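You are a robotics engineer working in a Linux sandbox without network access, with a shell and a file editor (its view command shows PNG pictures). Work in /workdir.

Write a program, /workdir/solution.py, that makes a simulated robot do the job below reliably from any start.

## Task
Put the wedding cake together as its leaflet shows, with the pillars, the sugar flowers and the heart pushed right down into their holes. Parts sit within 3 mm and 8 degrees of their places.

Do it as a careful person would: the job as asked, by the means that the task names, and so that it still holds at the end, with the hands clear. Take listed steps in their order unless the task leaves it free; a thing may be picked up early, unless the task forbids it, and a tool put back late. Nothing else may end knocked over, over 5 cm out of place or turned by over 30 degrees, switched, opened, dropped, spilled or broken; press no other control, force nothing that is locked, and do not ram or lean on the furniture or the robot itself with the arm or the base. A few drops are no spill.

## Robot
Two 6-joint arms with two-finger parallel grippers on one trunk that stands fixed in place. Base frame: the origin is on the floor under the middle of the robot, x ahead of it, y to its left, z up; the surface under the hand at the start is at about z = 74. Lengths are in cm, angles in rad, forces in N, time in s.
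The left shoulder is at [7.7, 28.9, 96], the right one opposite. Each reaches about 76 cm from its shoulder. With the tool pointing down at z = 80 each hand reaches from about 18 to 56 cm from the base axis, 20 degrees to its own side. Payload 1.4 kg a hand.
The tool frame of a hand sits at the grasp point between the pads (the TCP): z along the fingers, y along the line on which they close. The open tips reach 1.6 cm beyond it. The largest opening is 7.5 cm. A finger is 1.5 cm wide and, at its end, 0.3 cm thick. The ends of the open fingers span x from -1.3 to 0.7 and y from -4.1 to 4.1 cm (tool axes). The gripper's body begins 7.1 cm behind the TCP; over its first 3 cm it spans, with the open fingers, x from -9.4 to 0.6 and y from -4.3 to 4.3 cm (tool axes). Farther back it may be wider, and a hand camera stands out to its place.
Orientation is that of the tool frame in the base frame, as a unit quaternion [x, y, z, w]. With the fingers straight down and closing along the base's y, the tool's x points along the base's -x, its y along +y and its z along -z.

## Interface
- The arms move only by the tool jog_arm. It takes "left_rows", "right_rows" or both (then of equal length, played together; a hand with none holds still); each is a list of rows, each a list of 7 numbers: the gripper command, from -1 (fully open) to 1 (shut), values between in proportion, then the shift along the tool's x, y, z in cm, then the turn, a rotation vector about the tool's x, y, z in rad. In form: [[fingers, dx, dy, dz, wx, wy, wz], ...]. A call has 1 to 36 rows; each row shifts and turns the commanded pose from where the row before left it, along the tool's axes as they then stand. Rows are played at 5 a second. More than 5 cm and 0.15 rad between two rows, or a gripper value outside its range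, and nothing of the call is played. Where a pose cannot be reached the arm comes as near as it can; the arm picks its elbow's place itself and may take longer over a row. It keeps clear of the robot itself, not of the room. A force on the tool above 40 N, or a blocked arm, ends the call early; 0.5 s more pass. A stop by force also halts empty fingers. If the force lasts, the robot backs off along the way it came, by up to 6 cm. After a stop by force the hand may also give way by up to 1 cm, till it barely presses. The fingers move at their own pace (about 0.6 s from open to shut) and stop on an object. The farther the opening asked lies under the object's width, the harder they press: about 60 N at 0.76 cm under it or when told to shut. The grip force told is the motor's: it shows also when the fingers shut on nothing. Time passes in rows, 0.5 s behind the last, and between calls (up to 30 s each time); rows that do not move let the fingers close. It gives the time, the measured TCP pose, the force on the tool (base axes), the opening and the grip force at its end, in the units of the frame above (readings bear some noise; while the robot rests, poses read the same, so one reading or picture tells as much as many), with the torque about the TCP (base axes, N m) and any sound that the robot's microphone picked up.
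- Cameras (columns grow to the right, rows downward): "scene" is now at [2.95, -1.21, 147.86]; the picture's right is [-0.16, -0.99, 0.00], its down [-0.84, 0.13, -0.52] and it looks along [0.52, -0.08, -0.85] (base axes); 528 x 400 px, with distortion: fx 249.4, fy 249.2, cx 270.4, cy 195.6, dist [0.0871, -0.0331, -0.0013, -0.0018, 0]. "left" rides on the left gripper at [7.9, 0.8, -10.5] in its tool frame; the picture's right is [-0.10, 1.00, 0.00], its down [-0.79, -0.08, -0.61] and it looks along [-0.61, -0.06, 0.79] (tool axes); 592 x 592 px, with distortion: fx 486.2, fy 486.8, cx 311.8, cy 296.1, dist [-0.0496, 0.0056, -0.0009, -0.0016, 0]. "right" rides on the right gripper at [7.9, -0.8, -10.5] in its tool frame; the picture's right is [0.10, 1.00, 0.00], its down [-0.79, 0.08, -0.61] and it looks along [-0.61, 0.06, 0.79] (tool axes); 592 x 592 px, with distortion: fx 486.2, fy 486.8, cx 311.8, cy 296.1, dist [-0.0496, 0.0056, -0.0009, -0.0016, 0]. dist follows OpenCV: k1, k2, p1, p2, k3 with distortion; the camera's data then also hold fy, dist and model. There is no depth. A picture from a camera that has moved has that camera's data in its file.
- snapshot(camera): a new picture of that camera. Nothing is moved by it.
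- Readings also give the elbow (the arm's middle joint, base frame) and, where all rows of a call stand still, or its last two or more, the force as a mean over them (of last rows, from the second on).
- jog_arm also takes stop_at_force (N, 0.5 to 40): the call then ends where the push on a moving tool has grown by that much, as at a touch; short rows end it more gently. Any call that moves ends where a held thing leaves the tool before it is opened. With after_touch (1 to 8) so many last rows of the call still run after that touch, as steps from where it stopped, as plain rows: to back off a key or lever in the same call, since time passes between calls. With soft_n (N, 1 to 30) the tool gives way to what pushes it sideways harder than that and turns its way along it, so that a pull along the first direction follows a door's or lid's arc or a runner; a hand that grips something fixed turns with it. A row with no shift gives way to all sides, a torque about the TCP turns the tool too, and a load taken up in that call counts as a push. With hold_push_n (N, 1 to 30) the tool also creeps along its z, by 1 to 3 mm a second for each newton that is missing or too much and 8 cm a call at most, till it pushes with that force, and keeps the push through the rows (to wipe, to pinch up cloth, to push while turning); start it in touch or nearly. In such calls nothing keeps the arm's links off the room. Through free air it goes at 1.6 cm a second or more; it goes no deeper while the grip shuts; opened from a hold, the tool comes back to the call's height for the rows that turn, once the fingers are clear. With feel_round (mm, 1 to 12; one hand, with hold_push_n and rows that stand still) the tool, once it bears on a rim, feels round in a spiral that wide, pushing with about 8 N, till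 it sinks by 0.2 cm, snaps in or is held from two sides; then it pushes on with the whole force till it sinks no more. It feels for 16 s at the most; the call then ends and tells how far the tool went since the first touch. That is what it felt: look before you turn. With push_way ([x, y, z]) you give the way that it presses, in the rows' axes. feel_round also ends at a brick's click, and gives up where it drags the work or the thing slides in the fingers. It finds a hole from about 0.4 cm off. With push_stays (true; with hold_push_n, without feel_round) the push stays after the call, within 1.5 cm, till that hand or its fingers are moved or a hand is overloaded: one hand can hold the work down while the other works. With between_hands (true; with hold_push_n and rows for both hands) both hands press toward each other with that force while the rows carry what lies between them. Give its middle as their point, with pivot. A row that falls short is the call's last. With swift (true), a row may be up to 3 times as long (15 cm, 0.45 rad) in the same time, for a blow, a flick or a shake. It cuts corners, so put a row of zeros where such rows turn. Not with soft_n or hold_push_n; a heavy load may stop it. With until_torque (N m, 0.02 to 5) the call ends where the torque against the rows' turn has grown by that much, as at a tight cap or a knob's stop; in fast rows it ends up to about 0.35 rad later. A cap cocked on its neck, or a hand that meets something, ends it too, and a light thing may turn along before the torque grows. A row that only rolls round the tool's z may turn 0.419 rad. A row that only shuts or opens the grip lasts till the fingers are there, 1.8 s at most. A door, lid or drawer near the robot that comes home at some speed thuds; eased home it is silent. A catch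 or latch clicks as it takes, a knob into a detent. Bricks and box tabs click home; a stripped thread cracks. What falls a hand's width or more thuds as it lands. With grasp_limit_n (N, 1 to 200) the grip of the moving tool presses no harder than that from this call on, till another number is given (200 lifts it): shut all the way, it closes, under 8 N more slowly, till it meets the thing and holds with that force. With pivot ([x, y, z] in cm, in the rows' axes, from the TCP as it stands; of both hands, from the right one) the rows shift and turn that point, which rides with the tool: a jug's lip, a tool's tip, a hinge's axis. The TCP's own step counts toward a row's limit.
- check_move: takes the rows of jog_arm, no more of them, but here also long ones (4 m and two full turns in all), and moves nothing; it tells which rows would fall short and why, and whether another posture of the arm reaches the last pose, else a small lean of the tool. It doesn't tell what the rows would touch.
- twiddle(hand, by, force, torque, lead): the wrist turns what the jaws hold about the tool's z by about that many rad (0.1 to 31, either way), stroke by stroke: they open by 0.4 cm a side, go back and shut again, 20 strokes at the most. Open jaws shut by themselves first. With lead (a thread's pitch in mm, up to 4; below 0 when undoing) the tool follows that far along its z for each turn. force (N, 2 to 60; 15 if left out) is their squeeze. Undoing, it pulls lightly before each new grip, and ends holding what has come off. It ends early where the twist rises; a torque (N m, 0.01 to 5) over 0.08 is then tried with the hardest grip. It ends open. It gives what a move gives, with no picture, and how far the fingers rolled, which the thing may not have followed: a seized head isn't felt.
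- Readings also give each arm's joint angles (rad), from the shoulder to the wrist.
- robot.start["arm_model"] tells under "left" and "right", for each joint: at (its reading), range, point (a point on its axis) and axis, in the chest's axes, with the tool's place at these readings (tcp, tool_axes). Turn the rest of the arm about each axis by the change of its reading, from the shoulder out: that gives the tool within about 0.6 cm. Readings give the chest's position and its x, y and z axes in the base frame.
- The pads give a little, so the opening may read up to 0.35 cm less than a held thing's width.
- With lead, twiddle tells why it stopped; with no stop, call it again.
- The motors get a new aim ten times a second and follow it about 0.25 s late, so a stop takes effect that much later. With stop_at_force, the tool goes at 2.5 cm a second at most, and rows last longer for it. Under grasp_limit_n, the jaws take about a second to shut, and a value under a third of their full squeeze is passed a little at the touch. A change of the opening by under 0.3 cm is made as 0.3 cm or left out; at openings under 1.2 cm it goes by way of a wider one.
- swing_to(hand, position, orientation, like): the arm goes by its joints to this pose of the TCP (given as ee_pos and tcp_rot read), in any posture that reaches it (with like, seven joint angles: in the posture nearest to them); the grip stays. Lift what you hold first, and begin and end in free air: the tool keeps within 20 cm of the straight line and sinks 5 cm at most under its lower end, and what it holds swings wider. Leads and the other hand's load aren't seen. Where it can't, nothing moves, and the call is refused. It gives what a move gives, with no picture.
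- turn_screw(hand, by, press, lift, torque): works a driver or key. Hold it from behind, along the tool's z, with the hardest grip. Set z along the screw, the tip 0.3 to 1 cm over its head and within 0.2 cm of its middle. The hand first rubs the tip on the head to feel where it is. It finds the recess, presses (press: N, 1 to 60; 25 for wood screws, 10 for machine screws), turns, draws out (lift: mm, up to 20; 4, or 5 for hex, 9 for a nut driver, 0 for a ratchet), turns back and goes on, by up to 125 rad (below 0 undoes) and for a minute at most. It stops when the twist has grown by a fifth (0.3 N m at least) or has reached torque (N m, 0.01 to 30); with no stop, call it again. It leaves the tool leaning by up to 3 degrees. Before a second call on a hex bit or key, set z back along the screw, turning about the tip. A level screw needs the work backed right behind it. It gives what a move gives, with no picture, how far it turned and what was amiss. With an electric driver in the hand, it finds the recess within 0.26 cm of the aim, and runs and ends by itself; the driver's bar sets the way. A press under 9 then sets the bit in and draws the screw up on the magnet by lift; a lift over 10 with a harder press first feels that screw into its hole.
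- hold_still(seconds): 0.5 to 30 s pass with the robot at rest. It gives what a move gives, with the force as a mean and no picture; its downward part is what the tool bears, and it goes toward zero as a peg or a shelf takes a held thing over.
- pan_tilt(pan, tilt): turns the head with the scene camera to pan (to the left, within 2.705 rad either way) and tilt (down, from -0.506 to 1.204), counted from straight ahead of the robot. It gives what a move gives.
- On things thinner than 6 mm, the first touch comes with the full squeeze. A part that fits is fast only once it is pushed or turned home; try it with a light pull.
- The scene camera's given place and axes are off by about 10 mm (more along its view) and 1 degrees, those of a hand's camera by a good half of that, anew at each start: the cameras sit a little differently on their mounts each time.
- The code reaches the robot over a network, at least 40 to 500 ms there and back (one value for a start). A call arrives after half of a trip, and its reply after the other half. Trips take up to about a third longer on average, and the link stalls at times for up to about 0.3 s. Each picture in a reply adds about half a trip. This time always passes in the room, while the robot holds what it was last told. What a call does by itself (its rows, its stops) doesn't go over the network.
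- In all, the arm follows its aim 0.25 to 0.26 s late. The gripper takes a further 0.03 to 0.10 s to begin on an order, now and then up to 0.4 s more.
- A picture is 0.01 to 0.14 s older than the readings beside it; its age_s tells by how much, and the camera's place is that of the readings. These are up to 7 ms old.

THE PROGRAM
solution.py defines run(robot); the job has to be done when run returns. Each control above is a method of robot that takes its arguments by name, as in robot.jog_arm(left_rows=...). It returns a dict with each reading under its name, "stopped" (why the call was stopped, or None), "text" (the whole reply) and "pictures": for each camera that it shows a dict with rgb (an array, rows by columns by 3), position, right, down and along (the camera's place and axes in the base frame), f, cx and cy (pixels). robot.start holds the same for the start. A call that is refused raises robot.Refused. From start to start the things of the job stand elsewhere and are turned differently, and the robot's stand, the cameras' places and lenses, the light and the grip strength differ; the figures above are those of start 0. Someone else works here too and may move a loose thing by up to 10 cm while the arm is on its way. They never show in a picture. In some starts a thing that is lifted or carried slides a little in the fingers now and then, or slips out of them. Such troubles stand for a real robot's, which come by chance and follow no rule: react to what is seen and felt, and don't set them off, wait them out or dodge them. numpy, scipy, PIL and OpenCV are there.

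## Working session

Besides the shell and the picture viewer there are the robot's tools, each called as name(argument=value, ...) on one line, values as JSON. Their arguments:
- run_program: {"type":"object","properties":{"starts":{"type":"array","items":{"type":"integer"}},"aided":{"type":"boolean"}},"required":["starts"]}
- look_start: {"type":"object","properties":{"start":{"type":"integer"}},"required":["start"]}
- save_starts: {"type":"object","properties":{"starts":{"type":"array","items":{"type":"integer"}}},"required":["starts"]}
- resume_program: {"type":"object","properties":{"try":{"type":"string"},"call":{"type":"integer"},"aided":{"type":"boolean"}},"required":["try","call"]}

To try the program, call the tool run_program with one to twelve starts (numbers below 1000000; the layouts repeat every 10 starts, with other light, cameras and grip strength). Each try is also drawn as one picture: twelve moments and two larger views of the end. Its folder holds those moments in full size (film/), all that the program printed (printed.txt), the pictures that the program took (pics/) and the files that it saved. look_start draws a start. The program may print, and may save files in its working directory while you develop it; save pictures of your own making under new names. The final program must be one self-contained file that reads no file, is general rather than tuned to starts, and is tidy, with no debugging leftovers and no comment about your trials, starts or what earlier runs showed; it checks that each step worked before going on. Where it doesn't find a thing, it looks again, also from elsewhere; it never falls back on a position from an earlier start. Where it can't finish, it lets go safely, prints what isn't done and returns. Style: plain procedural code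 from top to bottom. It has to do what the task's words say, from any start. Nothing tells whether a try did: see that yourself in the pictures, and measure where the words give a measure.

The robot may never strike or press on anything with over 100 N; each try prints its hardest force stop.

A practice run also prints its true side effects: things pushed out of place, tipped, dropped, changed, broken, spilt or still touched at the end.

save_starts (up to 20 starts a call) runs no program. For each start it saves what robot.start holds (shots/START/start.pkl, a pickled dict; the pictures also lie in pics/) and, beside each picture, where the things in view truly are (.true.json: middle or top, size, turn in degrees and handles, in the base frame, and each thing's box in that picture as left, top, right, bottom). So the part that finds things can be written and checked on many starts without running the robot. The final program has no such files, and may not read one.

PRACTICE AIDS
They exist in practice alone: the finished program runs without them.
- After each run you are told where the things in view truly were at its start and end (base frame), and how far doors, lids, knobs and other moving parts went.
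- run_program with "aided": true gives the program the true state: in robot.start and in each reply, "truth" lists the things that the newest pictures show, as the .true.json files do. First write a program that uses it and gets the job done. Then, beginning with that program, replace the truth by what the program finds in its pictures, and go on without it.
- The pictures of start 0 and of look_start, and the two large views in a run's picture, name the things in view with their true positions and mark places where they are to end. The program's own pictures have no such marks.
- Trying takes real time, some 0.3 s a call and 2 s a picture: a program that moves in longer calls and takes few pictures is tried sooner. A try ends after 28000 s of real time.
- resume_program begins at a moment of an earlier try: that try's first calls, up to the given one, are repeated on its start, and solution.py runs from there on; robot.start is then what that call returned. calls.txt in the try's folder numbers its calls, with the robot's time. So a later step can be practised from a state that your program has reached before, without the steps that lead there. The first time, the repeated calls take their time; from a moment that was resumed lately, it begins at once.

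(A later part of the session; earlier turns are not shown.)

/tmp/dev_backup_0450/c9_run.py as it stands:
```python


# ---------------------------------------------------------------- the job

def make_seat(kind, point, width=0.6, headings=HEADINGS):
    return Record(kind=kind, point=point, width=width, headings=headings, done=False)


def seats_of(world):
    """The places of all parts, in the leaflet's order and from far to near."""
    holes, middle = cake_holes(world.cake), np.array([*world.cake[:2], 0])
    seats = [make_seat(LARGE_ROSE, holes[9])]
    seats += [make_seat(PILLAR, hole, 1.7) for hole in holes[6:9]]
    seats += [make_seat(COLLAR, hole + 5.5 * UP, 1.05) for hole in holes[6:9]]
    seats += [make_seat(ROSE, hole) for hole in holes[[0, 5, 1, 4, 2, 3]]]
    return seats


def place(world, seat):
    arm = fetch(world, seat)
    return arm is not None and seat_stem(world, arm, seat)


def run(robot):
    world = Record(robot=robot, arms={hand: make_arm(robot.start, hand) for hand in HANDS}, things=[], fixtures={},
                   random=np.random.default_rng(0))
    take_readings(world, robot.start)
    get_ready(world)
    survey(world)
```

```bash
cd /workdir; for d in runs/064_*; do echo == $d; grep -a "^L" $d/log.txt | cut -c3-130 ; done
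```

```text
== runs/064_start51
up1.3 1.24>1.04/10.6@1.4 1.34>1.09/11.8@1.0 1.30>1.07/14.2@1.0 1.34>1.08/20.5@0.8 1.27>1.00/7.5@1.4
up1.5 1.54>1.09/12.0@1.0 1.46>1.08/19.6@1.1 1.55>1.09/20.2@0.8 1.54>1.10/20.5@0.9 1.49>1.06/18.2@1.0
up1.8 1.76>1.06/18.0@1.0 1.85>1.09/19.9@1.0 1.85>1.06/17.3@1.0 1.78>1.07/18.4@1.0 1.82>1.07/12.5@1.0
up2.6 2.63>1.09/11.1@1.0 2.57>1.08/18.9@1.1 2.63>1.10/11.4@1.0 2.64>1.07/19.2@1.0 2.65>1.07/19.9@1.1
up4 3.97>1.08/18.7@1.0 3.95>1.08/18.9@1.0 3.97>1.08/18.9@1.1 4.02>1.09/13.2@1.0 4.04>0.96/39.3@1.7
dn1.3 1.33>1.09/11.6@1.1 1.25>1.00/36.3@1.3 1.25>0.98/8.4@1.4 1.28>1.00/8.5@1.3 1.26>1.08/17.4@0.8
dn1.8 1.78>1.07/17.3@1.0 1.78>1.06/17.9@1.0 1.78>1.06/18.0@1.0 1.79>1.03/15.5@1.3 1.84>1.10/20.0@0.8
dent 0.51
== runs/064_start53
up1.3 1.22>0.97/39.2@1.7 1.33>1.03/21.8@1.0 1.33>0.99/19.8@1.2 1.31>1.01/24.4@0.9
up1.5 1.48>0.99/18.7@1.1 1.55>0.95/16.9@1.4 1.55>1.01/21.6@1.0 1.52>1.00/24.1@1.4
up1.8 1.83>1.01/20.1@1.1 1.82>1.03/22.6@1.0 1.76>0.97/19.9@1.2 1.83>0.97/21.3@1.2
up2.6 2.56>0.96/18.0@1.4 2.56>0.95/17.9@1.4 2.63>1.00/21.0@1.1 2.59>0.94/19.0@1.4
up4 4.02>1.01/20.9@1.2 4.02>1.01/21.3@1.2 4.04>1.01/22.2@1.3 3.98>0.90/51.3@1.1
dn1.3 1.26>1.01/20.6@1.0 1.25>1.01/22.2@1.0 1.25>0.94/17.1@1.5 1.27>0.74/44.7@1.4
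dn1.8 1.76>0.97/18.2@1.4 1.85>0.96/18.0@1.3 1.81>1.00/21.5@1.2
dent 13.11
== runs/064_start55
up1.3 1.22>0.85/59.6@1.4
dent 19.27
```

```bash
cd /workdir; wc -l dev/c*_*.py; cat dev/c2_move.py
```

```text
   101 dev/c15_parts.py
   158 dev/c1_kin.py
   210 dev/c2_move.py
   121 dev/c3_cal.py
   195 dev/c4_plan.py
   273 dev/c55_see.py
   101 dev/c5_grasp.py
   158 dev/c6_start.py
   202 dev/c7_aim.py
   342 dev/c85_seat.py
   237 dev/c8_fetch.py
    63 dev/c9_run.py
  2161 total


# ---------------------------------------------------------------- moving and looking

def take_readings(world, reply):
    world.reply = reply
    for arm in world.arms.values():
        q = nominal_joints(arm, np.array(reply[arm.name + "_ee_pos"]),
                           Rotation.from_quat(reply[arm.name + "_tcp_rot"]).as_matrix(), np.inf)
        if arm.q is not None:
            arm.heading = np.where(np.abs(q - arm.q) > 0.004, np.sign(q - arm.q), arm.heading)
        arm.q = q
        arm.pos, arm.rot = true_pose(arm, q, arm.heading)
        arm.gap, arm.squeeze = reply[arm.name + "_finger_gap"], reply[arm.name + "_grip_force"]
        arm.force = np.array(reply[arm.name + "_force"])


def rows_through(arm, aims, grip):
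    """Rows for jog_arm that lead the commanded pose through these joint angles."""
    pos, rot = chain(arm, np.vstack([arm.aim, aims]))[:2]
    back = rot[:-1].transpose(0, 2, 1)
    steps = np.hstack([apply(back, np.diff(pos, axis=0)), rotvec(back @ rot[1:])])
    return [[float(grip), *map(float, step)] for step in steps]


def effort(arm, way):
    """The length of each step of a way through joint angles, in rows at full speed."""
    pos, rot = chain(arm, way)[:2]
    turns = np.arccos(np.clip(((rot[..., :-1, :, :] * rot[..., 1:, :, :]).sum((-1, -2)) - 1) / 2, -1, 1))
    return np.maximum(norm(np.diff(pos, axis=-2)) / 4.8, turns / 0.145)


def spaced(arm, start, aims, longest=1.0):
    """The way from `start` through the joint angles, cut into steps of at most so many rows."""
    out = []
    for aim in aims:
        count = int(8 * effort(arm, np.linspace(start, aim, 9)).max() / longest) + 1
        out.extend(np.linspace(start, aim, count + 1)[1:])
        start = aim
    return np.array(out)


def take_over(world, arm):
    """Make the arm's present pose its commanded one, which is unknown at first and after a stop, and drifts over time."""
    arm.aim = arm.q
    pos, rot = chain(arm, arm.q)[:2]
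    try:
        take_readings(world, world.robot.swing_to(hand=arm.name, position=pos.tolist(),
                                                  orientation=Rotation.from_matrix(rot).as_quat().tolist()))
    except world.robot.Refused as e:  #D
        say('!! swing refused', str(e)[:150])  #D
    except world.robot.Refused:
        pass


def sagging(arm, q):
    """How far the load's weight is expected to pull each joint away from its command."""
    pos, _, points, axes = chain(arm, np.array(q))
    return weight_torque(points, axes, pos, arm.weight) / STIFFNESS


def learn_give(arm, goal):
    """Take in how far the loaded arm hangs from the joint angles that it was to reach."""
    sag = sagging(arm, goal)
    arm.give = np.clip(arm.give + 0.5 * (arm.q - goal) * sag / (sag ** 2 + 0.02 ** 2), 0.9, 2)


def play(world, arm, aims, **options):
    """Command the joint angles, one in each row. Tells whether all of them were played."""
    aims = aims - arm.droop - arm.give * sagging(arm, aims)
    aims = spaced(arm, arm.aim, np.clip(aims, JOINT_LOW + 0.005, JOINT_HIGH - 0.005))
    for first in range(0, len(aims), 36):
        part = aims[first:first + 36]
        reply = world.robot.jog_arm(**{arm.name + "_rows": rows_through(arm, part, arm.grip)}, **options)
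        arm.aim = part[-1]
        take_readings(world, reply)
        if reply["stopped"] or "out of reach" in reply["text"]:
            take_over(world, arm)
            return False
    return True


def strain(arm, q):
    """Each joint's friction at joint angles q, as a share of its usual one: the shoulder's grows with its load."""
    return np.where(np.arange(6) == 1, (np.abs(gravity_torque(arm, q)) + 2) / 10, 1)


def glide(world, arm, aims, speed=0.85, touching=False):
    """Ease through the joint angles, leading each joint by its friction, which is learned in free air."""
    way = np.vstack([arm.q, spaced(arm, arm.q, aims, 0.25)])
    gone = np.concatenate([[0], np.cumsum(effort(arm, way) + 1e-6)])
    count = np.ceil(gone[-1] / speed + 2.2)
    row = np.arange(count)
    pace = np.minimum(1, np.minimum((row + 0.6) / 2.2, (count - row - 0.4) / 3))
    q = np.column_stack([np.interp(np.cumsum(pace) / pace.sum() * gone[-1], gone, joint) for joint in way.T])
    turning = np.clip(np.diff(np.vstack([arm.q, q]), axis=0) / pace[:, None] / 0.003, -1, 1)
    led = q + turning * arm.trail * strain(arm, q)
    if not play(world, arm, np.vstack([led, led[-1], led[-1], q[-1]])):
        return False
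    DEV.glides.append((arm.name, speed, count, q[-1], q[-1] - way[0], turning[-1], q[-1] - arm.q, arm.trail, bool(arm.load), arm.droop))  #D
    if not touching:
        learn_give(arm, q[-1])
        last_way = np.trunc(turning[-3:].mean(0))
        short = np.clip(q[-1] - arm.q, -0.01, 0.01) * last_way
        arm.trail = np.clip(arm.trail + 0.12 * short, 0.3 * FRICTION, 2.2 * FRICTION)
        arm.droop = np.clip(arm.droop - 0.1 * short * last_way, -1.2 * FRICTION, 1.2 * FRICTION)
    return True


def straight_way(arm, start, goal, count):
    """Joint angles (..., count, 6) on which the tool goes straight from one posture to another."""
    (p, r), (p_goal, r_goal) = chain(arm, start)[:2], chain(arm, goal)[:2]
    share = np.linspace(0, 1, count)[:, None]
    turns = rotvec(np.nan_to_num(np.swapaxes(r, -1, -2) @ r_goal).reshape(-1, 3, 3)).reshape(p.shape)
    steps = rotation((turns[..., None, :] * share).reshape(-1, 3)).reshape(p.shape[:-1] + (count, 3, 3))
    return nominal_joints(arm, p[..., None, :] + (p_goal - p)[..., None, :] * share, r[..., None, :, :] @ steps)


def slide(world, arm, pos, rot, speed=0.5, touching=False):
    """Go straight to a pose, or as far toward it as the arm reaches."""
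    goal = joints_for(arm, pos, rot)
    if joint_room(goal) < 0:
        share = np.linspace(0, 1, 12)[:, None]
        way = joints_for(arm, arm.pos + share * (pos - arm.pos), rot)
        goal = np.vstack([arm.q, way[joint_room(way) > 0]])[-1]
    way = straight_way(arm, arm.q, goal, 7)[1:]
    return glide(world, arm, np.vstack([way[joint_room(way) > 0], goal]), speed, touching)


def levers(arm, point):
    """How far a point of the tool goes for a turn of each joint, (3, 6)."""
    pos, rot, points, axes = chain(arm, arm.q + arm.zero)
    return np.cross(axes, pos + rot @ point - points).T


def nudge(world, arm, point, target, within=0.06, height_within=0.2, tries=6):
    """Bring a point of the tool right to a target by short pulses that overcome the joints' stiction."""
    worst = norm(target - arm.pos - arm.rot @ point) + 0.35
    for attempt in range(tries + 1):
        miss = target - arm.pos - arm.rot @ point
        if attempt == tries or norm(miss) > worst or norm(miss[:2]) < within and abs(miss[2]) < height_within:
            return miss
        lever, start, wanted = levers(arm, point), arm.q, np.zeros(6)
        if abs(miss[2]) > height_within:
            wanted[[1, 3, 4]] = np.linalg.solve(lever[:, [1, 3, 4]], miss)
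        else:
            wanted[[3, 4]] = np.linalg.solve(lever[:2, [3, 4]], miss[:2])
        wanted = np.clip(wanted, -0.06, 0.06) * (np.abs(wanted) * norm(lever.T) > within / 2)
        far, way = np.abs(wanted) > 0.012, np.sign(wanted)
        lead = way * arm.stiction * strain(arm, start)
        play(world, arm, [start + lead + wanted * np.where(far, 1.2, 2.2), start + wanted + 0.8 * far * lead, start + wanted])
        DEV.nudges.append((arm.name, start, wanted, arm.q - start, arm.stiction, arm.trail, arm.droop, arm.weight, DEV.n))  #D
        learn_give(arm, start + wanted)
        short = np.clip(way * (wanted - (arm.q - start)), -0.004, 0.004)
        arm.stiction = np.clip(arm.stiction + 0.7 * short, 0.5 * FRICTION, 2.2 * FRICTION)


def set_opening(world, arm, gap, **options):
    arm.grip = float(np.clip(1 - gap / 3.75, -1, 1))
    take_readings(world, world.robot.jog_arm(**{arm.name + "_rows": [[arm.grip, 0, 0, 0, 0, 0, 0]]}, **options))


def wait(world, seconds):
    take_readings(world, world.robot.hold_still(seconds=seconds))


def look(world, arm=None):
    """A new picture from this arm's camera, or from the head's, with the camera's corrected pose."""
    name = arm.name if arm else "scene"
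    shot = world.robot.snapshot(camera=name)["pictures"][name]
    view = Record(arm=arm, rgb=np.asarray(shot["rgb"]), colours=None, dist=np.array(shot.get("dist", np.zeros(5)), float),
                  matrix=np.array([[shot["f"], 0, shot["cx"]], [0, shot.get("fy", shot["f"]), shot["cy"]], [0, 0, 1]]),
                  pos=np.array(shot["position"], float), rot=np.column_stack([shot["right"], shot["down"], shot["along"]]))
    if arm:
        rot = view.rot @ arm.mount_rot.T
        view.q = nominal_joints(arm, view.pos - rot @ arm.mount_pos, rot, np.inf)
        view.heading, view.gap = arm.heading, arm.gap
        place_view(view)
    return view


def place_view(view):
    view.tool_pos, view.tool_rot = true_pose(view.arm, view.q, view.heading)
    view.pos = view.tool_pos + view.tool_rot @ view.arm.cam_pos
    view.rot = view.tool_rot @ view.arm.cam_rot


def project(view, points):
    """Pixels of base-frame points (..., 3)."""
    local = (np.asarray(points, float) - view.pos) @ view.rot
    depth = np.maximum(local[..., 2], 0.5)
    x, y = np.clip(local[..., 0] / depth, -1.6, 1.6), np.clip(local[..., 1] / depth, -1.6, 1.6)
    k1, k2, p1, p2, k3 = view.dist
    r2 = x * x + y * y
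    gain = 1 + r2 * (k1 + r2 * (k2 + r2 * k3))
    u = x * gain + 2 * p1 * x * y + p2 * (r2 + 2 * x * x)
    v = y * gain + p1 * (r2 + 2 * y * y) + 2 * p2 * x * y
    return np.stack([view.matrix[0, 0] * u + view.matrix[0, 2], view.matrix[1, 1] * v + view.matrix[1, 2]], -1)


def straighten(view, pixels):
    """Pixels as points (x, y, 1) in the camera's frame."""
    flat = cv2.undistortPoints(np.asarray(pixels, float).reshape(-1, 1, 2), view.matrix, view.dist)
    return np.hstack([flat[:, 0], np.ones((len(flat), 1))])


def on_level(view, pixels, z):
    """Where the rays through these pixels meet the level plane at height z."""
    rays = straighten(view, pixels) @ view.rot.T
    return view.pos + rays * (z - view.pos[2]) / np.minimum(rays[:, 2:], -1e-3)
```

```bash
cd /workdir; cat dev/c85_seat.py
```

```text
# ---------------------------------------------------------------- aiming a held part at its seat

HOVER = 1.1


def carried(world, arm, foot, axis):
    """The tool's pose in which its load has this foot and axis, and the yaw of its seat if that matters."""
    thing = held(arm)
    period = 2 * np.pi / thing.kind.turns
    off = (thing.yaw - world.cake[2] + period / 2) % period - period / 2
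    rot = tipped_to(axis) @ turn(2, thing.yaw - off * (period > 1)) @ arm.load.frame.T
    return foot - rot @ arm.load.foot, rot


def in_the_open(world, point, eyes):
    """How widely the lines of sight from these places to the point pass the parts on the cake."""
    way = point + unit(eyes - point)[..., None, :] * np.arange(1.0, 16, 0.5)[:, None]
    return distance_to(solids_of(world, [thing for thing in world.things if thing.seated]), way).min(-1)


def come_over(world, arm, seat):
    """Bring the held part upright over its seat. Tells whether it got there."""
    load = arm.load
    rots = turn(2, world.cake[2] + np.linspace(0, 2 * np.pi, load.kind.turns, endpoint=False)) @ load.frame.T
    hover = seat.point + 1.5 * UP
    scores = seat_scores(world, arm, seat, load.foot, rots) \
        + 0.6 * np.clip(in_the_open(world, hover, hover + rots @ (arm.cam_pos - load.foot)) - 0.8, -1, 0)
    park(world, other_arm(world, arm))
    best = travel_to_best(world, arm, joints_for(arm, seat.point + 2.4 * UP - rots @ load.foot, rots), scores)
    say('  over', best is not None and (scores[best], np.degrees(np.arctan2(*rots[best, 1::-1, 2]))), 't', world.reply['time_s'])  #D
    load.known, load.anchored, world.watching = np.eye(3), False, False
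    return best is not None and holds(arm)


def in_picture(arm, q, points):
    """The share of the points that the arm's camera shows, clear of its fingers, in each of these postures."""
    pos, rot = true_pose(arm, q)
    local = ((points - pos[:, None]) @ rot - arm.cam_pos) @ arm.cam_rot
    x, y = np.abs(local[..., 0] / local[..., 2]), local[..., 1] / local[..., 2]
    return ((x < 0.52) & (y > -0.55) & ((y < -0.17) | (x < 0.18) & (y < 0.15))).mean(1)


def watch(world, arm, seat):
    """Bring the other hand's camera to where it best adds to what is known of the load's place."""
    watcher, (height, radius) = other_arm(world, arm), seat.kind.edge[-1]
    watcher.grip = -1.0
    target = seat.point + 0.5 * UP
    q, rays, distances = viewpoints(world, watcher, target, 18 + radius, 34 + radius)
    doubt = np.einsum("ni,ij,nj->n", rays, arm.load.known, rays) ** -0.5
    points = np.vstack([seat.marks, seat.point + turned((HOVER, radius), (HOVER + height, radius))])
    room = np.minimum(open_view(world, watcher, target, rays), open_view(world, watcher, target + UP, rays) + 0.3)
    scores = np.interp(room, (-2, 0.45, 1.3), (-12, 2, 3)) - 0.07 * distances + 0.5 * ease_of(q) \
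        - 3 * np.abs(rays[:, 2] + seat.steepness) - np.log(doubt / doubt.min(initial=9)) + 4 * in_picture(watcher, q, points) - 3
    middles, radii = arm_balls(arm, arm.q, arm.gap)
    in_the_way = between_arms(arm_balls(watcher, q, 7.5), (middles - (seat.travel + 2) * UP, radii)) < 5.5
    behind = target + rays * (TABLE_Z + 1 - target[2] - HOVER) / rays[:, 2:] + HOVER * UP
    scores -= 4 * in_the_way + (distance_to(world.fixtures["leaflet"], behind) < 0.9)
    for ray in arm.load.rays:
        scores -= 1.5 * np.exp(-(norm(rays - ray) / 0.4) ** 2)
    best = travel_to_best(world, watcher, q, scores)
    say('  watch', best is not None and (rays[best], distances[best], scores[best]), 't', world.reply['time_s'])  #D
    world.watching, world.view_shift = best is not None, None
    arm.load.rays += [rays[best]] if world.watching else []


def blur(load, by):
    """The load's place has become less sure by so much."""
    load.known = np.linalg.inv(np.linalg.inv(load.known) + by ** 2 * np.eye(3))


def doubt_of(load):
    return np.linalg.eigvalsh(np.linalg.inv(load.known)[:2, :2])[1] ** 0.5


def learn(arm, ways, amounts, errors):
    """Take in that the load's foot lies by these amounts farther along these directions than was thought."""
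    ways = ways / errors[:, None]
    arm.load.known = arm.load.known + ways.T @ ways
    arm.load.foot = arm.load.foot + np.linalg.solve(arm.load.known, ways.T @ (amounts / errors)) @ arm.rot


def hides(thing, view, point):
    """Whether the thing's lower end comes between the camera and the point."""
    height, radius = thing.kind.edge[-1]
    local = (point + np.outer(np.arange(0, 15, 0.2), unit(view.pos - point)) - thing.foot) @ frame_of(thing)
    return ((norm(local[:, :2]) < radius) & (local[:, 2] > thing.kind.edge[0][0] - 0.15) & (local[:, 2] < height)).any()


def sight(world, arm, eye, seat, reach):
    """Measure the held part against the holes at its seat in one picture. Gives how far off it was thought to be."""
    load, thing = arm.load, held(arm)
    if eye is arm and load.kind not in TIERS and in_the_open(world, thing.foot + 0.4 * UP, arm.pos + arm.rot @ arm.cam_pos) < 0.3:
        say('    sight hidden')  #D
        return 0.0
    view = look(world, eye)
    if eye is arm and load.kind is MIDDLE_TIER:
        off = held_turn(thing, view)
        keep(view, 'yaw', thing=dev_thing(thing), squash=thing.squash); say('    turn', off and np.degrees(off), 'yaw', np.degrees(thing.yaw + (off or 0)), dev_truth(world, thing))  #D
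        load.frame = load.frame @ turn(2, off)
        return 0.0
    error = None if eye is arm else world.view_shift
    if error is None:
        error = hole_shift(view, [mark for mark in seat.marks if not hides(thing, view, mark)], seat.width, 0.9)
    if error is not None:
        view.pos, load.anchored = view.pos + error, True
        if eye is not arm:
            world.view_shift = error
    shift, axis, clarity = (trace_ribbon if load.kind in TIERS else trace)(view, thing, reach)
    keep(view, 'sight', guess=dev_thing(thing), squash=thing.squash, fit=(thing.foot + shift, axis), marks=seat.marks, width=seat.width, reach=reach, anchored=error is not None)  #D
    if clarity > 0.1 and (error is not None or reach > 0.9):
        ray = unit(thing.foot - view.pos)
        side = unit(np.cross(axis, ray))
        ways = np.array([side, np.cross(ray, side)])
        learn(arm, ways, ways @ shift, np.array([0.03, 0.05 + 0.03 * load.kind.edge[-1][1]]) + 0.22 * (error is None))
        share = 0.5 if eye is arm and reach < 0.9 else 0.8
        load.frame = rotation(share * np.cross(thing.axis, axis) @ arm.rot) @ load.frame
    say('    sight', eye.name[0], error, float(clarity), 'moved', shift, 'tip', held(arm).foot - seat.point, 'axis', held(arm).axis)  #D
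    return norm(held(arm).foot - thing.foot)


def measure(world, arm, seat, reach, viewpoints_left):
    """Measure the held part with both hands' cameras, from further viewpoints while it is in doubt or seems far off.

    Gives the last correction.
    """
    correction = sight(world, arm, arm, seat, reach)
    for moves in range(viewpoints_left + 1):
        if moves or not world.watching:
            watch(world, arm, seat)
        if world.watching:
            correction = sight(world, arm, other_arm(world, arm), seat, reach)
        if correction > 0.8 and moves < viewpoints_left:
            reach = 1.0
            blur(arm.load, 0.6)
            sight(world, arm, arm, seat, reach)
        elif doubt_of(arm.load) < 0.1:
            break
    return correction


def sinking_way(arm):
    """Where the load's foot goes for each cm that it rises when only the shoulder turns."""
    lever = levers(arm, arm.load.foot)[:, 1]
    return lever / lever[2]


def sink(world, arm, z, press):
    """Lower the load's foot to this height and press on a little, by the shoulder alone so that it keeps its aim."""
    lead = (arm.trail * strain(arm, arm.q))[1]
    for extra in (0.0, 0.4):
        depth = held(arm).foot[2] - z + press + extra
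        step = -depth / levers(arm, arm.load.foot)[2, 1]
        shares = np.append(np.linspace(0, 1, int(abs(depth) / 0.55) + 3)[1:], [1, 1])
        play(world, arm, arm.q + np.outer(np.append(step * shares + lead, step), np.eye(6)[1]))
        if held(arm).foot[2] < z + 0.12:
            break


def aim(world, arm, seat, landing, axis):
    """Hold the part so that it will sink to this place with this axis. Tells whether it is known to be there."""
    load, correction = arm.load, 0.0
    slide(world, arm, *carried(world, arm, landing + (HOVER + 0.6) * sinking_way(arm), axis), 0.25)
    blur(load, 0.2)
    for step in range(8):
        correction = measure(world, arm, seat, 1.0 if doubt_of(load) > 0.3 or correction > 0.6 else 0.5, 2 if step < 3 else 0)
        foot = held(arm).foot
        goal = landing + sinking_way(arm) * np.clip(foot[2] - landing[2], HOVER - 0.3, HOVER + 0.3)
        pos, rot = carried(world, arm, goal, axis)
        twist = rotvec(rot @ arm.rot.T)
        say('   aim', step, 'miss', foot - goal, 'twist', twist, 'doubt', doubt_of(load), dev_truth(world, held(arm)))  #D
        if not holds(arm) or step and not load.anchored:
            return False
        if norm(twist[:2]) > 0.2 and clearance(world, arm, joints_for(arm, pos, rot), arm.gap) < 0.3:
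            return False
        if step < 4 and norm(twist / [0.06, 0.06, 0.008 * load.kind.turns]) > 1:
            slide(world, arm, pos, rot, 0.25)
            blur(load, 0.12 + 0.5 * norm(twist))
        elif norm(foot - goal) < 0.08 + 0.01 * step and correction < 0.3:
            break
        else:
            nudge(world, arm, load.foot, landing + sinking_way(arm) * HOVER, 0.05, 0.25, 3)
            blur(load, 0.04 + correction / 2)
    return doubt_of(load) < 0.3 and norm(foot - goal) < 0.3


# ---------------------------------------------------------------- putting a part in its seat

def lower(world, arm, foot):
    slide(world, arm, foot - arm.rot @ arm.load.foot, arm.rot, 0.15, touching=True)


def push_home(world, arm, seat):
    """Push the part down, harder each time, till it is as deep as it should be."""
    bottom = seat.point - seat.travel * UP
    for beyond in (0.5,) if seat.kind is COLLAR else (0.5, 1.2, 2.5):
        lower(world, arm, bottom - beyond * UP)
        say('  push', held(arm).foot - bottom, arm.force, arm.gap, dev_truth(world, make_thing(seat.kind, bottom)))  #D
        if held(arm).foot[2] < bottom[2] + 0.2:
            break


def fit_stem(world, arm, seat, point):
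    """Put a stem or a pillar into its hole. Tells whether it went in."""
    if not aim(world, arm, seat, point, UP):
        return False
    sink(world, arm, point[2], 0.45)
    lower(world, arm, point - 1.3 * UP)
    say('  probe', held(arm).foot - seat.point, arm.force, dev_truth(world, held(arm)))  #D
    if held(arm).foot[2] > point[2] - 0.6:
        return False
    push_home(world, arm, seat)
    return True


def fit_collar(world, arm, seat, point):
    """Hook a collar's low edge beside the pillar's top, swing it against the pillar and tip it down over it."""
    low = arm.side * unit(levers(arm, arm.load.foot)[:, 0])
    slanted = unit(UP + 0.25 * low)
    if not aim(world, arm, seat, point + 0.3 * low - 0.07 * unit(arm.rot[:, 2] * [1, 1, 0]), slanted):
        return False
    sink(world, arm, point[2] - 0.1, 0.35)
    say('  sunk', held(arm).foot - seat.point, dev_truth(world, make_thing(COLLAR, seat.point)))  #D
    lever, lead = levers(arm, arm.load.foot), arm.trail * strain(arm, arm.q)
    swing, drop = -arm.side * (0.9 / norm(lever[:, 0]) + lead[0]), -0.6 / lever[2, 1] + lead[1]
    shares = np.clip(np.arange(1, 10)[:, None] / [4, 3] - [0, 1.5], 0, 1)
    play(world, arm, arm.q + shares * [swing, drop] @ np.eye(2, 6))
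    glide(world, arm, [joints_for(arm, *carried(world, arm, point - push * low - depth * UP, axis))
                       for push, depth, axis in ((0.4, 0.7, slanted), (0.3, 1.1, UP), (0.0, 1.3, UP))], 0.15, touching=True)
    say('  tipped', held(arm).foot - seat.point, arm.force, dev_truth(world, held(arm)))  #D
    if held(arm).foot[2] > point[2] - 0.6:
        return False
    push_home(world, arm, seat)
    return True


def fit_middle_tier(world, arm, seat, point):
    """Slant the tier and put two pegs into their pillars, then let it tip level between loosened fingers."""
    low = max(unit(BUD_HOLES * [1, 1, 0]) @ turn(2, world.cake[2]).T, key=lambda way: abs(way @ arm.rot[:, 1]))
    slanted = unit(UP + 0.17 * low)
    landing = point + 2.3 * (low - norm(held(arm).squash @ arm.rot[:, 1]) * tipped_to(slanted) @ low)
    if not aim(world, arm, seat, landing, slanted):
        return False
    T = lambda s: (keep(look(world, other_arm(world, arm)), 'tier'), say('  ', s, held(arm).foot - landing, arm.force, arm.gap, dev_truth(world, make_thing(MIDDLE_TIER, seat.point - UP))))  #D
    sink(world, arm, landing[2] - 0.65, 0.15)
    T('sunk')  #D
    if held(arm).foot[2] > landing[2] - 0.4:
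        return False
    pos, rot, arm.weight = arm.pos, arm.rot, 0.0
    leaning_on = arm.q + joints_for(arm, pos + low, rot) - joints_for(arm, pos, rot)
    play(world, arm, [leaning_on])
    T('preload')  #D
    arm.grip = 1 - 1.45 / 3.75
    play(world, arm, [leaning_on] * 14)
    T('caged')  #D
    for way in (1.4, 2.0, 2.6):
        slide(world, arm, pos - way * low, rot, 0.15, touching=True)
        view = look(world, other_arm(world, arm))
        view.pos = view.pos + (0 if world.view_shift is None else world.view_shift)
        axis = trace_ribbon(view, make_thing(MIDDLE_TIER, seat.point - 0.9 * UP), 1.2)[1]
        T(('level', axis))  #D
        if axis @ low < 0.05:
            break
    return True


def fit_top_tier(world, arm, seat, point):
    """Bring the top tier's hole right onto the end of the dowel. Once let go, it slides down by itself."""
    if not aim(world, arm, seat, seat.point, UP):
        return False
    sink(world, arm, seat.point[2] + 0.1, 0.05)
    keep(look(world, other_arm(world, arm)), 'tier'); say('  sunk', held(arm).foot - seat.point, arm.force, dev_truth(world, make_thing(TOP_TIER, seat.point)))  #D
    return norm((held(arm).foot - seat.point)[:2]) < 0.17 + 0.4 * norm(point - seat.point)


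def shows_ribbon(view, tier):
    """Whether the picture shows pink where the tier's ribbon faces the camera."""
    height, radius = tier.kind.ribbon
    facing = np.degrees(np.arctan2(*(view.pos - tier.foot)[1::-1]))
    points = tier.foot + ring(radius, facing + np.linspace(-50, 50, 15)) + (height - np.array([0.4, 0.7, 1.0]))[:, None, None] * UP
    return sample(view, points, colours(view) & (PINK | RED) > 0).mean() > 0.3


def shows_in_place(view, thing, slack):
    """Whether the picture shows the part upright in its place, at most so much too high."""
    if thing.kind.holes:
        holes, width = thing.foot + thing.kind.holes[0] @ frame_of(thing).T, thing.kind.holes[1]
        errors = [hole_shift(view, [hole], width, 1.2) for hole in holes]
        level = all(error is not None for error in errors) and np.ptp(errors, axis=0)[2] < 0.35
        say('  holes', errors)  #D
        shift = -np.mean(errors, 0) if level else None
        if level and thing.kind is TOP_TIER and not shows_ribbon(view, make_thing(TOP_TIER, thing.foot + shift)):
            shift = None
    else:
        shift, quality, _ = match(view, thing, 1.2)
        say('  quality', quality, _)  #D
        shift = shift if quality > 0.25 else None
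    keep(view, 'sits', thing=dev_thing(thing)); say('  SITS', shift, dev_truth(DEV, thing))  #D
    return shift is not None and shift[2] < slack and norm(shift) < 0.9


def sits(world, arm, thing):
    """Whether the part is seen to be down in its place: by the other hand's camera, or else from further sides."""
    watcher = other_arm(world, arm)
    if world.watching and world.view_shift is not None:
        view = look(world, watcher)
        view.pos = view.pos + world.view_shift
        if shows_in_place(view, thing, 0.3):
            return True
    arm.grip = -1.0
    return any(shows_in_place(view, thing, 0.4) for eye in (watcher, arm, watcher)
               for view in look_round(world, eye, grip_point(thing), 20 + thing.kind.spot[1], 2, thing, 0.4))


def put(world, arm, seat):
    """Put the held part in its seat, trying a little to the side if it won't go. Tells whether it sits there."""
    kind = seat.kind
    fit = {COLLAR.name: fit_collar, MIDDLE_TIER.name: fit_middle_tier, TOP_TIER.name: fit_top_tier}.get(kind.name, fit_stem)
    if not come_over(world, arm, seat):
        return False
    for attempt in range(7):
        entered = fit(world, arm, seat, seat.point + ring(0.1 * attempt ** 0.5 * (attempt > 1), [137.5 * attempt])[0])
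        say('  TRY', attempt, held(arm).foot - seat.point, 'IN' if entered else 'out', arm.gap, 't', world.reply['time_s'])  #D
        if entered:
            left, rot = held(arm), arm.rot
            let_go(world, arm, 2.5 if kind is MIDDLE_TIER else 1.0)
            thing = make_thing(kind, seat.point - kind.depth * UP, UP, world.cake[2])
            world.things.append(thing)
            thing.seated = sits(world, arm, thing)
            if thing.seated:
                return True
            forget(world, thing)
            say('  TAKE BACK')  #D
            if not (grip(world, arm, left, rot, in_sight=False) and come_over(world, arm, seat)):
                return False
        elif not (holds(arm) and arm.load.anchored) or held(arm).axis[2] < 0.95 and not come_over(world, arm, seat):
            return False
        else:
            world.watching = False
        blur(arm.load, 0.4)
    return False
```

```bash
cd /workdir; cat dev/c8_fetch.py dev/c9_run.py
```

```text
# ---------------------------------------------------------------- fetching a part

def forget(world, thing):
    world.things = [other for other in world.things if other is not thing]


def loose(world, kind):
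    return [thing for thing in world.things if thing.kind is kind and not thing.seated]


def look_round(world, arm, target, distance, count, without=None, steepness=0.8):
    """Pictures of the target from sides that differ as much as they can."""
    park(world, other_arm(world, arm))
    q, rays, distances = viewpoints(world, arm, target, distance, distance + 12)
    scores = 2 * np.minimum(open_view(world, arm, target, rays, without), 0.8) - 0.07 * distances + 0.5 * ease_of(q) \
        - 2 * np.abs(rays[:, 2] + steepness) + 3
    views = []
    while len(views) < count:
        best = travel_to_best(world, arm, q, scores - 0.2 * norm(q - arm.q))
        if best is None:
            break
        views.append(look(world, arm))
        scores -= 3 * np.exp(-(norm(rays - rays[best]) / 0.55) ** 2)
    return views


def inspect(world, arm, thing):
    """Look closely at how a part lies. Gives it as it is now, or None if it isn't there."""
    arm.grip = -1.0
    views = look_round(world, arm, middle_of(thing), 18 + 1.5 * thing.kind.spot[1], 3, thing)
    forget(world, thing)
    seen = fit_thing(world, make_thing(thing.kind, thing.foot, thing.axis, thing.yaw), views, 2.0) if views else None
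    for v in views: keep(v, 'inspect', thing=dev_thing(seen))  #D
    say('  inspect', arm.name, dev_thing(seen), 'was', middle_of(thing), dev_truth(world, seen))  #D
    if not seen or seen.quality < 0.3 or any(overlap(seen, other) for other in world.things):
        world.refuted.append(thing)
        return None
    if seen.kind is MIDDLE_TIER:
        seen.yaw = tier_turn(make_thing(MIDDLE_TIER, seen.foot), views)
        say('  yaw', seen.yaw and np.degrees(seen.yaw))  #D
        if seen.yaw is None:
            return None
    world.things.append(seen)
    return seen


def holds(arm):
    """Whether the fingers are stopped at about the width of their load."""
    least, most = arm.load.widths
    return max(least - 0.4, 0.2) < arm.gap < 1.15 * most + 0.3


def let_go(world, arm, extra=1.0):
    """Ease off, open the fingers a little and draw back along them."""
    arm.load, arm.weight = None, 0.0
    play(world, arm, [arm.q])
    set_opening(world, arm, arm.gap + extra)
    slide(world, arm, arm.pos - 4.5 * arm.rot[:, 2], arm.rot, 0.35)


def pinch_dowel(world, arm):
    """Shut the fingers on the middle tier's dowel: hard enough to carry it, but so that the cake keeps no dent.

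    They open again at once if they press too hard, or if they stall at the first touch, which tends to end that way.
    """
    limit, needed, touch = MIDDLE_TIER.squeeze + 0.7 * world.slips, 5.0 + 0.7 * world.slips, 1.055
    for attempt in range(14):
        set_opening(world, arm, (4.5, 3.7, 4.2, 3.9, 4.7)[attempt % 5], grasp_limit_n=200)
        wait(world, 0.5)
        set_opening(world, arm, 0, grasp_limit_n=min(limit, 10))
        forces = [arm.squeeze]
        log = ['%.2f/%.1f' % (arm.gap, arm.squeeze)]  #D
        if arm.gap > touch and arm.squeeze < 13 and (attempt < 7 or arm.squeeze > 6.3):
            say('  pinch', *log, 'hangs')  #D
            continue
        too_hard = arm.squeeze > 13 and arm.gap < touch - 0.17
        while len(forces) < 5 and not too_hard:
            wait(world, 0.5)
            too_hard = arm.squeeze > 19 or arm.squeeze > 13 and (arm.gap < 0.9 or forces[-1] > 13)
            forces.append(arm.squeeze)
            log.append('%.2f/%.1f' % (arm.gap, arm.squeeze))  #D
        say('  pinch', *log)  #D
        if too_hard:
            touch -= 0.03
        elif np.mean(forces[-2:]) > needed:
            return
        else:
            limit, needed = limit + 0.7, needed - 0.3
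    set_opening(world, arm, 2.6)


def reach_for(world, arm, thing, rot, in_sight):
    """Bring the open fingers round the part, correcting by the hand's own camera. Tells whether they are there."""
    tried = any(norm(place - grip_point(thing)) < 1 for place, _ in arm.failed)
    for back in (2.0, 0.0):
        if in_sight:
            view = look(world, arm)
            shift, quality, _ = match(view, thing, 1.0)
            if quality < (0.08 if tried else 0.25) and back:
                keep(view, 'last', thing=dev_thing(thing)); say('  last look FAILS', shift, quality, _)  #D
                return False
            shift = tier_shift(view, thing) if thing.kind is MIDDLE_TIER else shift * (quality > 0.25)
            keep(view, 'last', thing=dev_thing(thing)); say('  last look', shift, quality, _)  #D
            thing.foot = thing.foot + shift
        slide(world, arm, grip_point(thing) - rot @ PINCH - back * rot[:, 2], rot, 0.25)
    miss = nudge(world, arm, PINCH, grip_point(thing), 0.12, 0.15, 4)
    say('  at grip', -miss, arm.force)  #D
    if norm(miss) > 0.6:
        let_go(world, arm, 0)
    return norm(miss) <= 0.6


def grip(world, arm, thing, rot, in_sight=True):
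    """Take the part and lift it clear. Tells whether the hand holds it."""
    kind = thing.kind
    arm.grip = 1 - open_gap(thing) / 3.75
    if not (park(world, other_arm(world, arm))
            and travel(world, arm, joints_for(arm, grip_point(thing) - rot @ PINCH - 4.5 * rot[:, 2], rot))
            and reach_for(world, arm, thing, rot, in_sight)):
        say('  not reached')  #D
        return False
    if kind is MIDDLE_TIER:
        pinch_dowel(world, arm)
    else:
        set_opening(world, arm, 0, grasp_limit_n=kind.squeeze)
        wait(world, 1.5 if kind in TIERS else 0.5)
    frame = rot.T @ frame_of(thing)
    pinch = (grip_point(thing) - arm.pos) @ arm.rot * [1, 0, 1]
    arm.load = Record(kind=kind, foot=pinch - thing.grip * frame[:, 2], frame=frame, widths=thing.widths, rays=[])
    if holds(arm):
        arm.weight = kind.weight
        top, rot = arm.pos + lift_for(world, thing) * UP, arm.rot
        slide(world, arm, top + 0.5 * UP, rot, 0.25)
        if arm.pos[2] < top[2] - 0.5:
            slide(world, arm, top + 1.5 * UP, rot, 0.25)
    keep(look(world, arm), 'lifted'); say('  lifted gap', arm.gap, arm.squeeze, 'lean', np.arctan2(-frame[0, 2], -frame[2, 2]), 'pinch', pinch, dev_truth(world, held(arm)))  #D
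    if holds(arm):
        forget(world, thing)
        return True
    world.slips += kind is MIDDLE_TIER and arm.weight > 0 and world.slips < 2
    let_go(world, arm, open_gap(thing) - arm.gap)
    return False


def free_spots(world, room):
    """Places on the table with so much room round them, spread over it."""
    points = grid_around(*world.cake[:2], 24, 55)[::3, ::3].reshape(-1, 3) + TABLE_Z * UP
    inside = np.array([cv2.pointPolygonTest(world.table, tuple(point[:2]), True) for point in points])
    solids = [(*solid[:-1], 999) for solid in solids_of(world, world.things)]
    spare = np.minimum(distance_to(solids, points + 200 * UP), inside - 1) - room
    scores = np.where(spare > 0, np.minimum(spare, 2.5) - 0.1 * norm(points[:, :2] - [32, 0]), -99)
    spots = []
    while len(spots) < 10 and scores.max() > -99:
        spots.append(points[scores.argmax()])
        scores[norm(points - spots[-1]) < 7] = -99
    return spots


def lay_down(world, arm, merits):
    """Put the held part on the table so that it can be taken anew, in a better way."""
    load, kind = arm.load, arm.load.kind
    headings, leans = (a.ravel() for a in np.meshgrid(HEADINGS[::2], np.radians(np.arange(-50, 66, 5.0))))
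    rest = np.pi / 2 if kind in (HEART, PILLAR) else LYING * (kind in FLOWERS)
    rots = np.vstack([leaning(headings, leans), turn(2, HEADINGS) @ load.frame.T])
    axes, width = rots @ load.frame[:, 2], load.widths[1]
    tilts = np.arccos(axes[:, 2].clip(-1, 1))
    points = np.vstack([points for _, points in kind.looks] + [0 * UP]) - kind.middle * UP
    heights = 0.15 - np.array([(points @ tipped_to(axis)[2]).min() for axis in axes])
    middle, options = load.foot + kind.middle * load.frame[:, 2], []
    for spot in free_spots(world, kind.spot[1] + 1.8):
        pos = spot + heights[:, None] * UP - rots @ middle
        room = rate(world, arm, pos, rots, ((0, 0, width + 1.5), (3, 0, width), (0, 4.5, width + 1.5)))
        scores = np.where(room < 0.8, -99, 0.3 * room - 3 * np.abs(tilts - rest + 0.1 * (kind in FLOWERS)))
        for _ in range(6 if rest else 1):
            best = scores.argmax()
            if scores[best] < -50:
                break
            way = unit(axes[best] * [1, 1, 0])
            thing = posed(make_thing(kind, spot), np.sin(rest) * way + np.cos(rest) * UP, np.arctan2(way[1], way[0]))
            thing.foot[2] += resting_height(world, thing) - middle_of(thing)[2]
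            options.append((scores[best] + max(best_grasp(world, thing, merits).score, -2), thing, pos[best], rots[best]))
            scores[unit(axes * [1, 1, 0]) @ way > 0.8] = -99
    if options:
        scores, things, pos, rots = zip(*options)
        best = travel_to_best(world, arm, joints_for(arm, np.array(pos) + 3 * UP, np.array(rots)), np.array(scores) - max(scores))
        if best is not None:
            slide(world, arm, pos[best] + 0.5 * UP, rots[best], 0.3)
            nudge(world, arm, 0 * UP, pos[best], 0.4, 0.12, 3)
            say('  lay down', dev_thing(things[best]), 'score', scores[best], 'tilt', np.degrees(np.arccos((rots[best] @ load.frame)[2, 2])), 'n', len(options), arm.pos - pos[best])  #D
            let_go(world, arm, 1.5)
            world.things.append(things[best])
            return
    say('  NO LAY DOWN', len(options))  #D
    let_go(world, arm)


def plan_fetch(world, things, merits):
    """The best grip on any of these parts: one that leads to the seat (`direct`), or else one for laying it down anew."""
    for rank, planner in enumerate((lambda world, thing: best_grasp(world, thing, merits), grasp_to_lay_down, grasp_in_corner)):
        plan = max((planner(world, thing) for thing in things), key=lambda plan: plan.score)
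        plan.direct, plan.rank = rank == 0, rank
        if plan.score > 0:
            break
    return plan


def fetch(world, seat):
    """Get a part for the seat into a hand that can put it there. Gives that arm, or None."""
    kind, merits = seat.kind, seat_merits(world, seat)
    say('FETCH', kind.name, seat.point, {h: m.max(1).round(1) for h, m in merits.items()})  #D
    for _ in range(10):
        things = loose(world, kind)
        if not things:
            find_again(world, kind)
            continue
        plan = plan_fetch(world, [thing for thing in things if thing.foot[2] > CAKE_TOP - 1] or things, merits)
        arm = plan.arm if plan.score > -4 else world.arms[HANDS[int(plan.thing.foot[1] < 0)]]
        thing, rank = inspect(world, arm, plan.thing), plan.rank
        if not thing:
            find_again(world, kind, middle_of(plan.thing))
            continue
        plan = plan_fetch(world, [thing], merits)
        if plan.rank > rank and plan_fetch(world, loose(world, kind), merits).rank < plan.rank:
            continue
        say('  plan', plan.score, plan.rank, plan.score > -4 and plan.arm.name + str(plan.rank or '') + 's' * (plan.grip == 1), 't', world.reply['time_s'])  #D
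        if plan.score > -4:
            thing.grip, thing.widths = plan.grip, plan.widths
            if grip(world, plan.arm, thing, plan.rot):
                if plan.direct:
                    return plan.arm
                lay_down(world, plan.arm, merits)
            else:
                plan.arm.failed.append((grip_point(thing), plan.rot))
            thing.grip, thing.widths = kind.grip, kind.widths
    return None


# ---------------------------------------------------------------- the job

def make_seat(kind, point, marks=None, width=0.6, steepness=0.45):
    """A place for a part: where its foot goes in, and the holes by which that place is recognised."""
    return Record(kind=kind, point=point, marks=np.array([point]) if marks is None else marks, width=width,
                  steepness=steepness, travel={COLLAR.name: 3.0, TOP_TIER.name: 0.3}.get(kind.name, kind.depth))


def seats_of(world):
    """The places of all parts, in the leaflet's order and from far to near."""
    holes, middle = cake_holes(world.cake), np.array([*world.cake[:2], 0])
    bores = holes[6:9] + (PILLAR_TOP - CAKE_TOP) * UP
    bud_holes = middle + MIDDLE_TOP * UP + BUD_HOLES * [1, 1, 0] @ turn(2, world.cake[2]).T
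    return [make_seat(LARGE_ROSE, holes[9]),
            *[make_seat(PILLAR, hole, width=1.7) for hole in holes[6:9]],
            *[make_seat(COLLAR, bore, width=1.05, steepness=0.4) for bore in bores],
            *[make_seat(ROSE, hole) for hole in holes[[0, 5, 1, 4, 2, 3]]],
            make_seat(MIDDLE_TIER, middle + PILLAR_TOP * UP, bores, 1.05, 0.22),
            make_seat(TOP_TIER, middle + DOWEL_TOP * UP, bud_holes, steepness=0.35),
            *[make_seat(BUD, hole) for hole in bud_holes],
            make_seat(HEART, middle + SUMMIT * UP)]


def place(world, number):
    """Fill a seat, starting over where something goes wrong. Tells whether its part is seen to sit in it."""
    for _ in range(4):
        for arm in world.arms.values():
            take_over(world, arm)
        seat = seats_of(world)[number]
        arm = fetch(world, seat)
        if arm is None:
            break
        if put(world, arm, seat):
            return True
        last_place = arm.pos
        say('  PUT FAILED', bool(arm.load), arm.gap)  #D
        if arm.load and holds(arm):
            slide(world, arm, arm.pos + 2.5 * UP, arm.rot, 0.25)
            lay_down(world, arm, seat_merits(world, seat))
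        arm.load, arm.weight, arm.grip = None, 0.0, -1.0
        follow_cake(world)
        find_again(world, seat.kind, last_place)
    return False


def run(robot):
    world = Record(robot=robot, arms={hand: make_arm(robot.start, hand) for hand in HANDS}, things=[], fixtures={},
                   refuted=[], slips=0, random=np.random.default_rng(0))
    take_readings(world, robot.start)
    if not get_ready(world):
        print("Nothing is done: the bottom tier was not found.")
        return
    survey(world)
    names = [seat.kind.name for seat in seats_of(world)]
    done = 0
    while done < len(names) and place(world, done):
        done += 1
    for arm in world.arms.values():
        arm.grip = -1.0
        park(world, arm)
    print("Not put in place: " + ", ".join(names[done:]) + "." if done < len(names) else "The cake is put together.")
```

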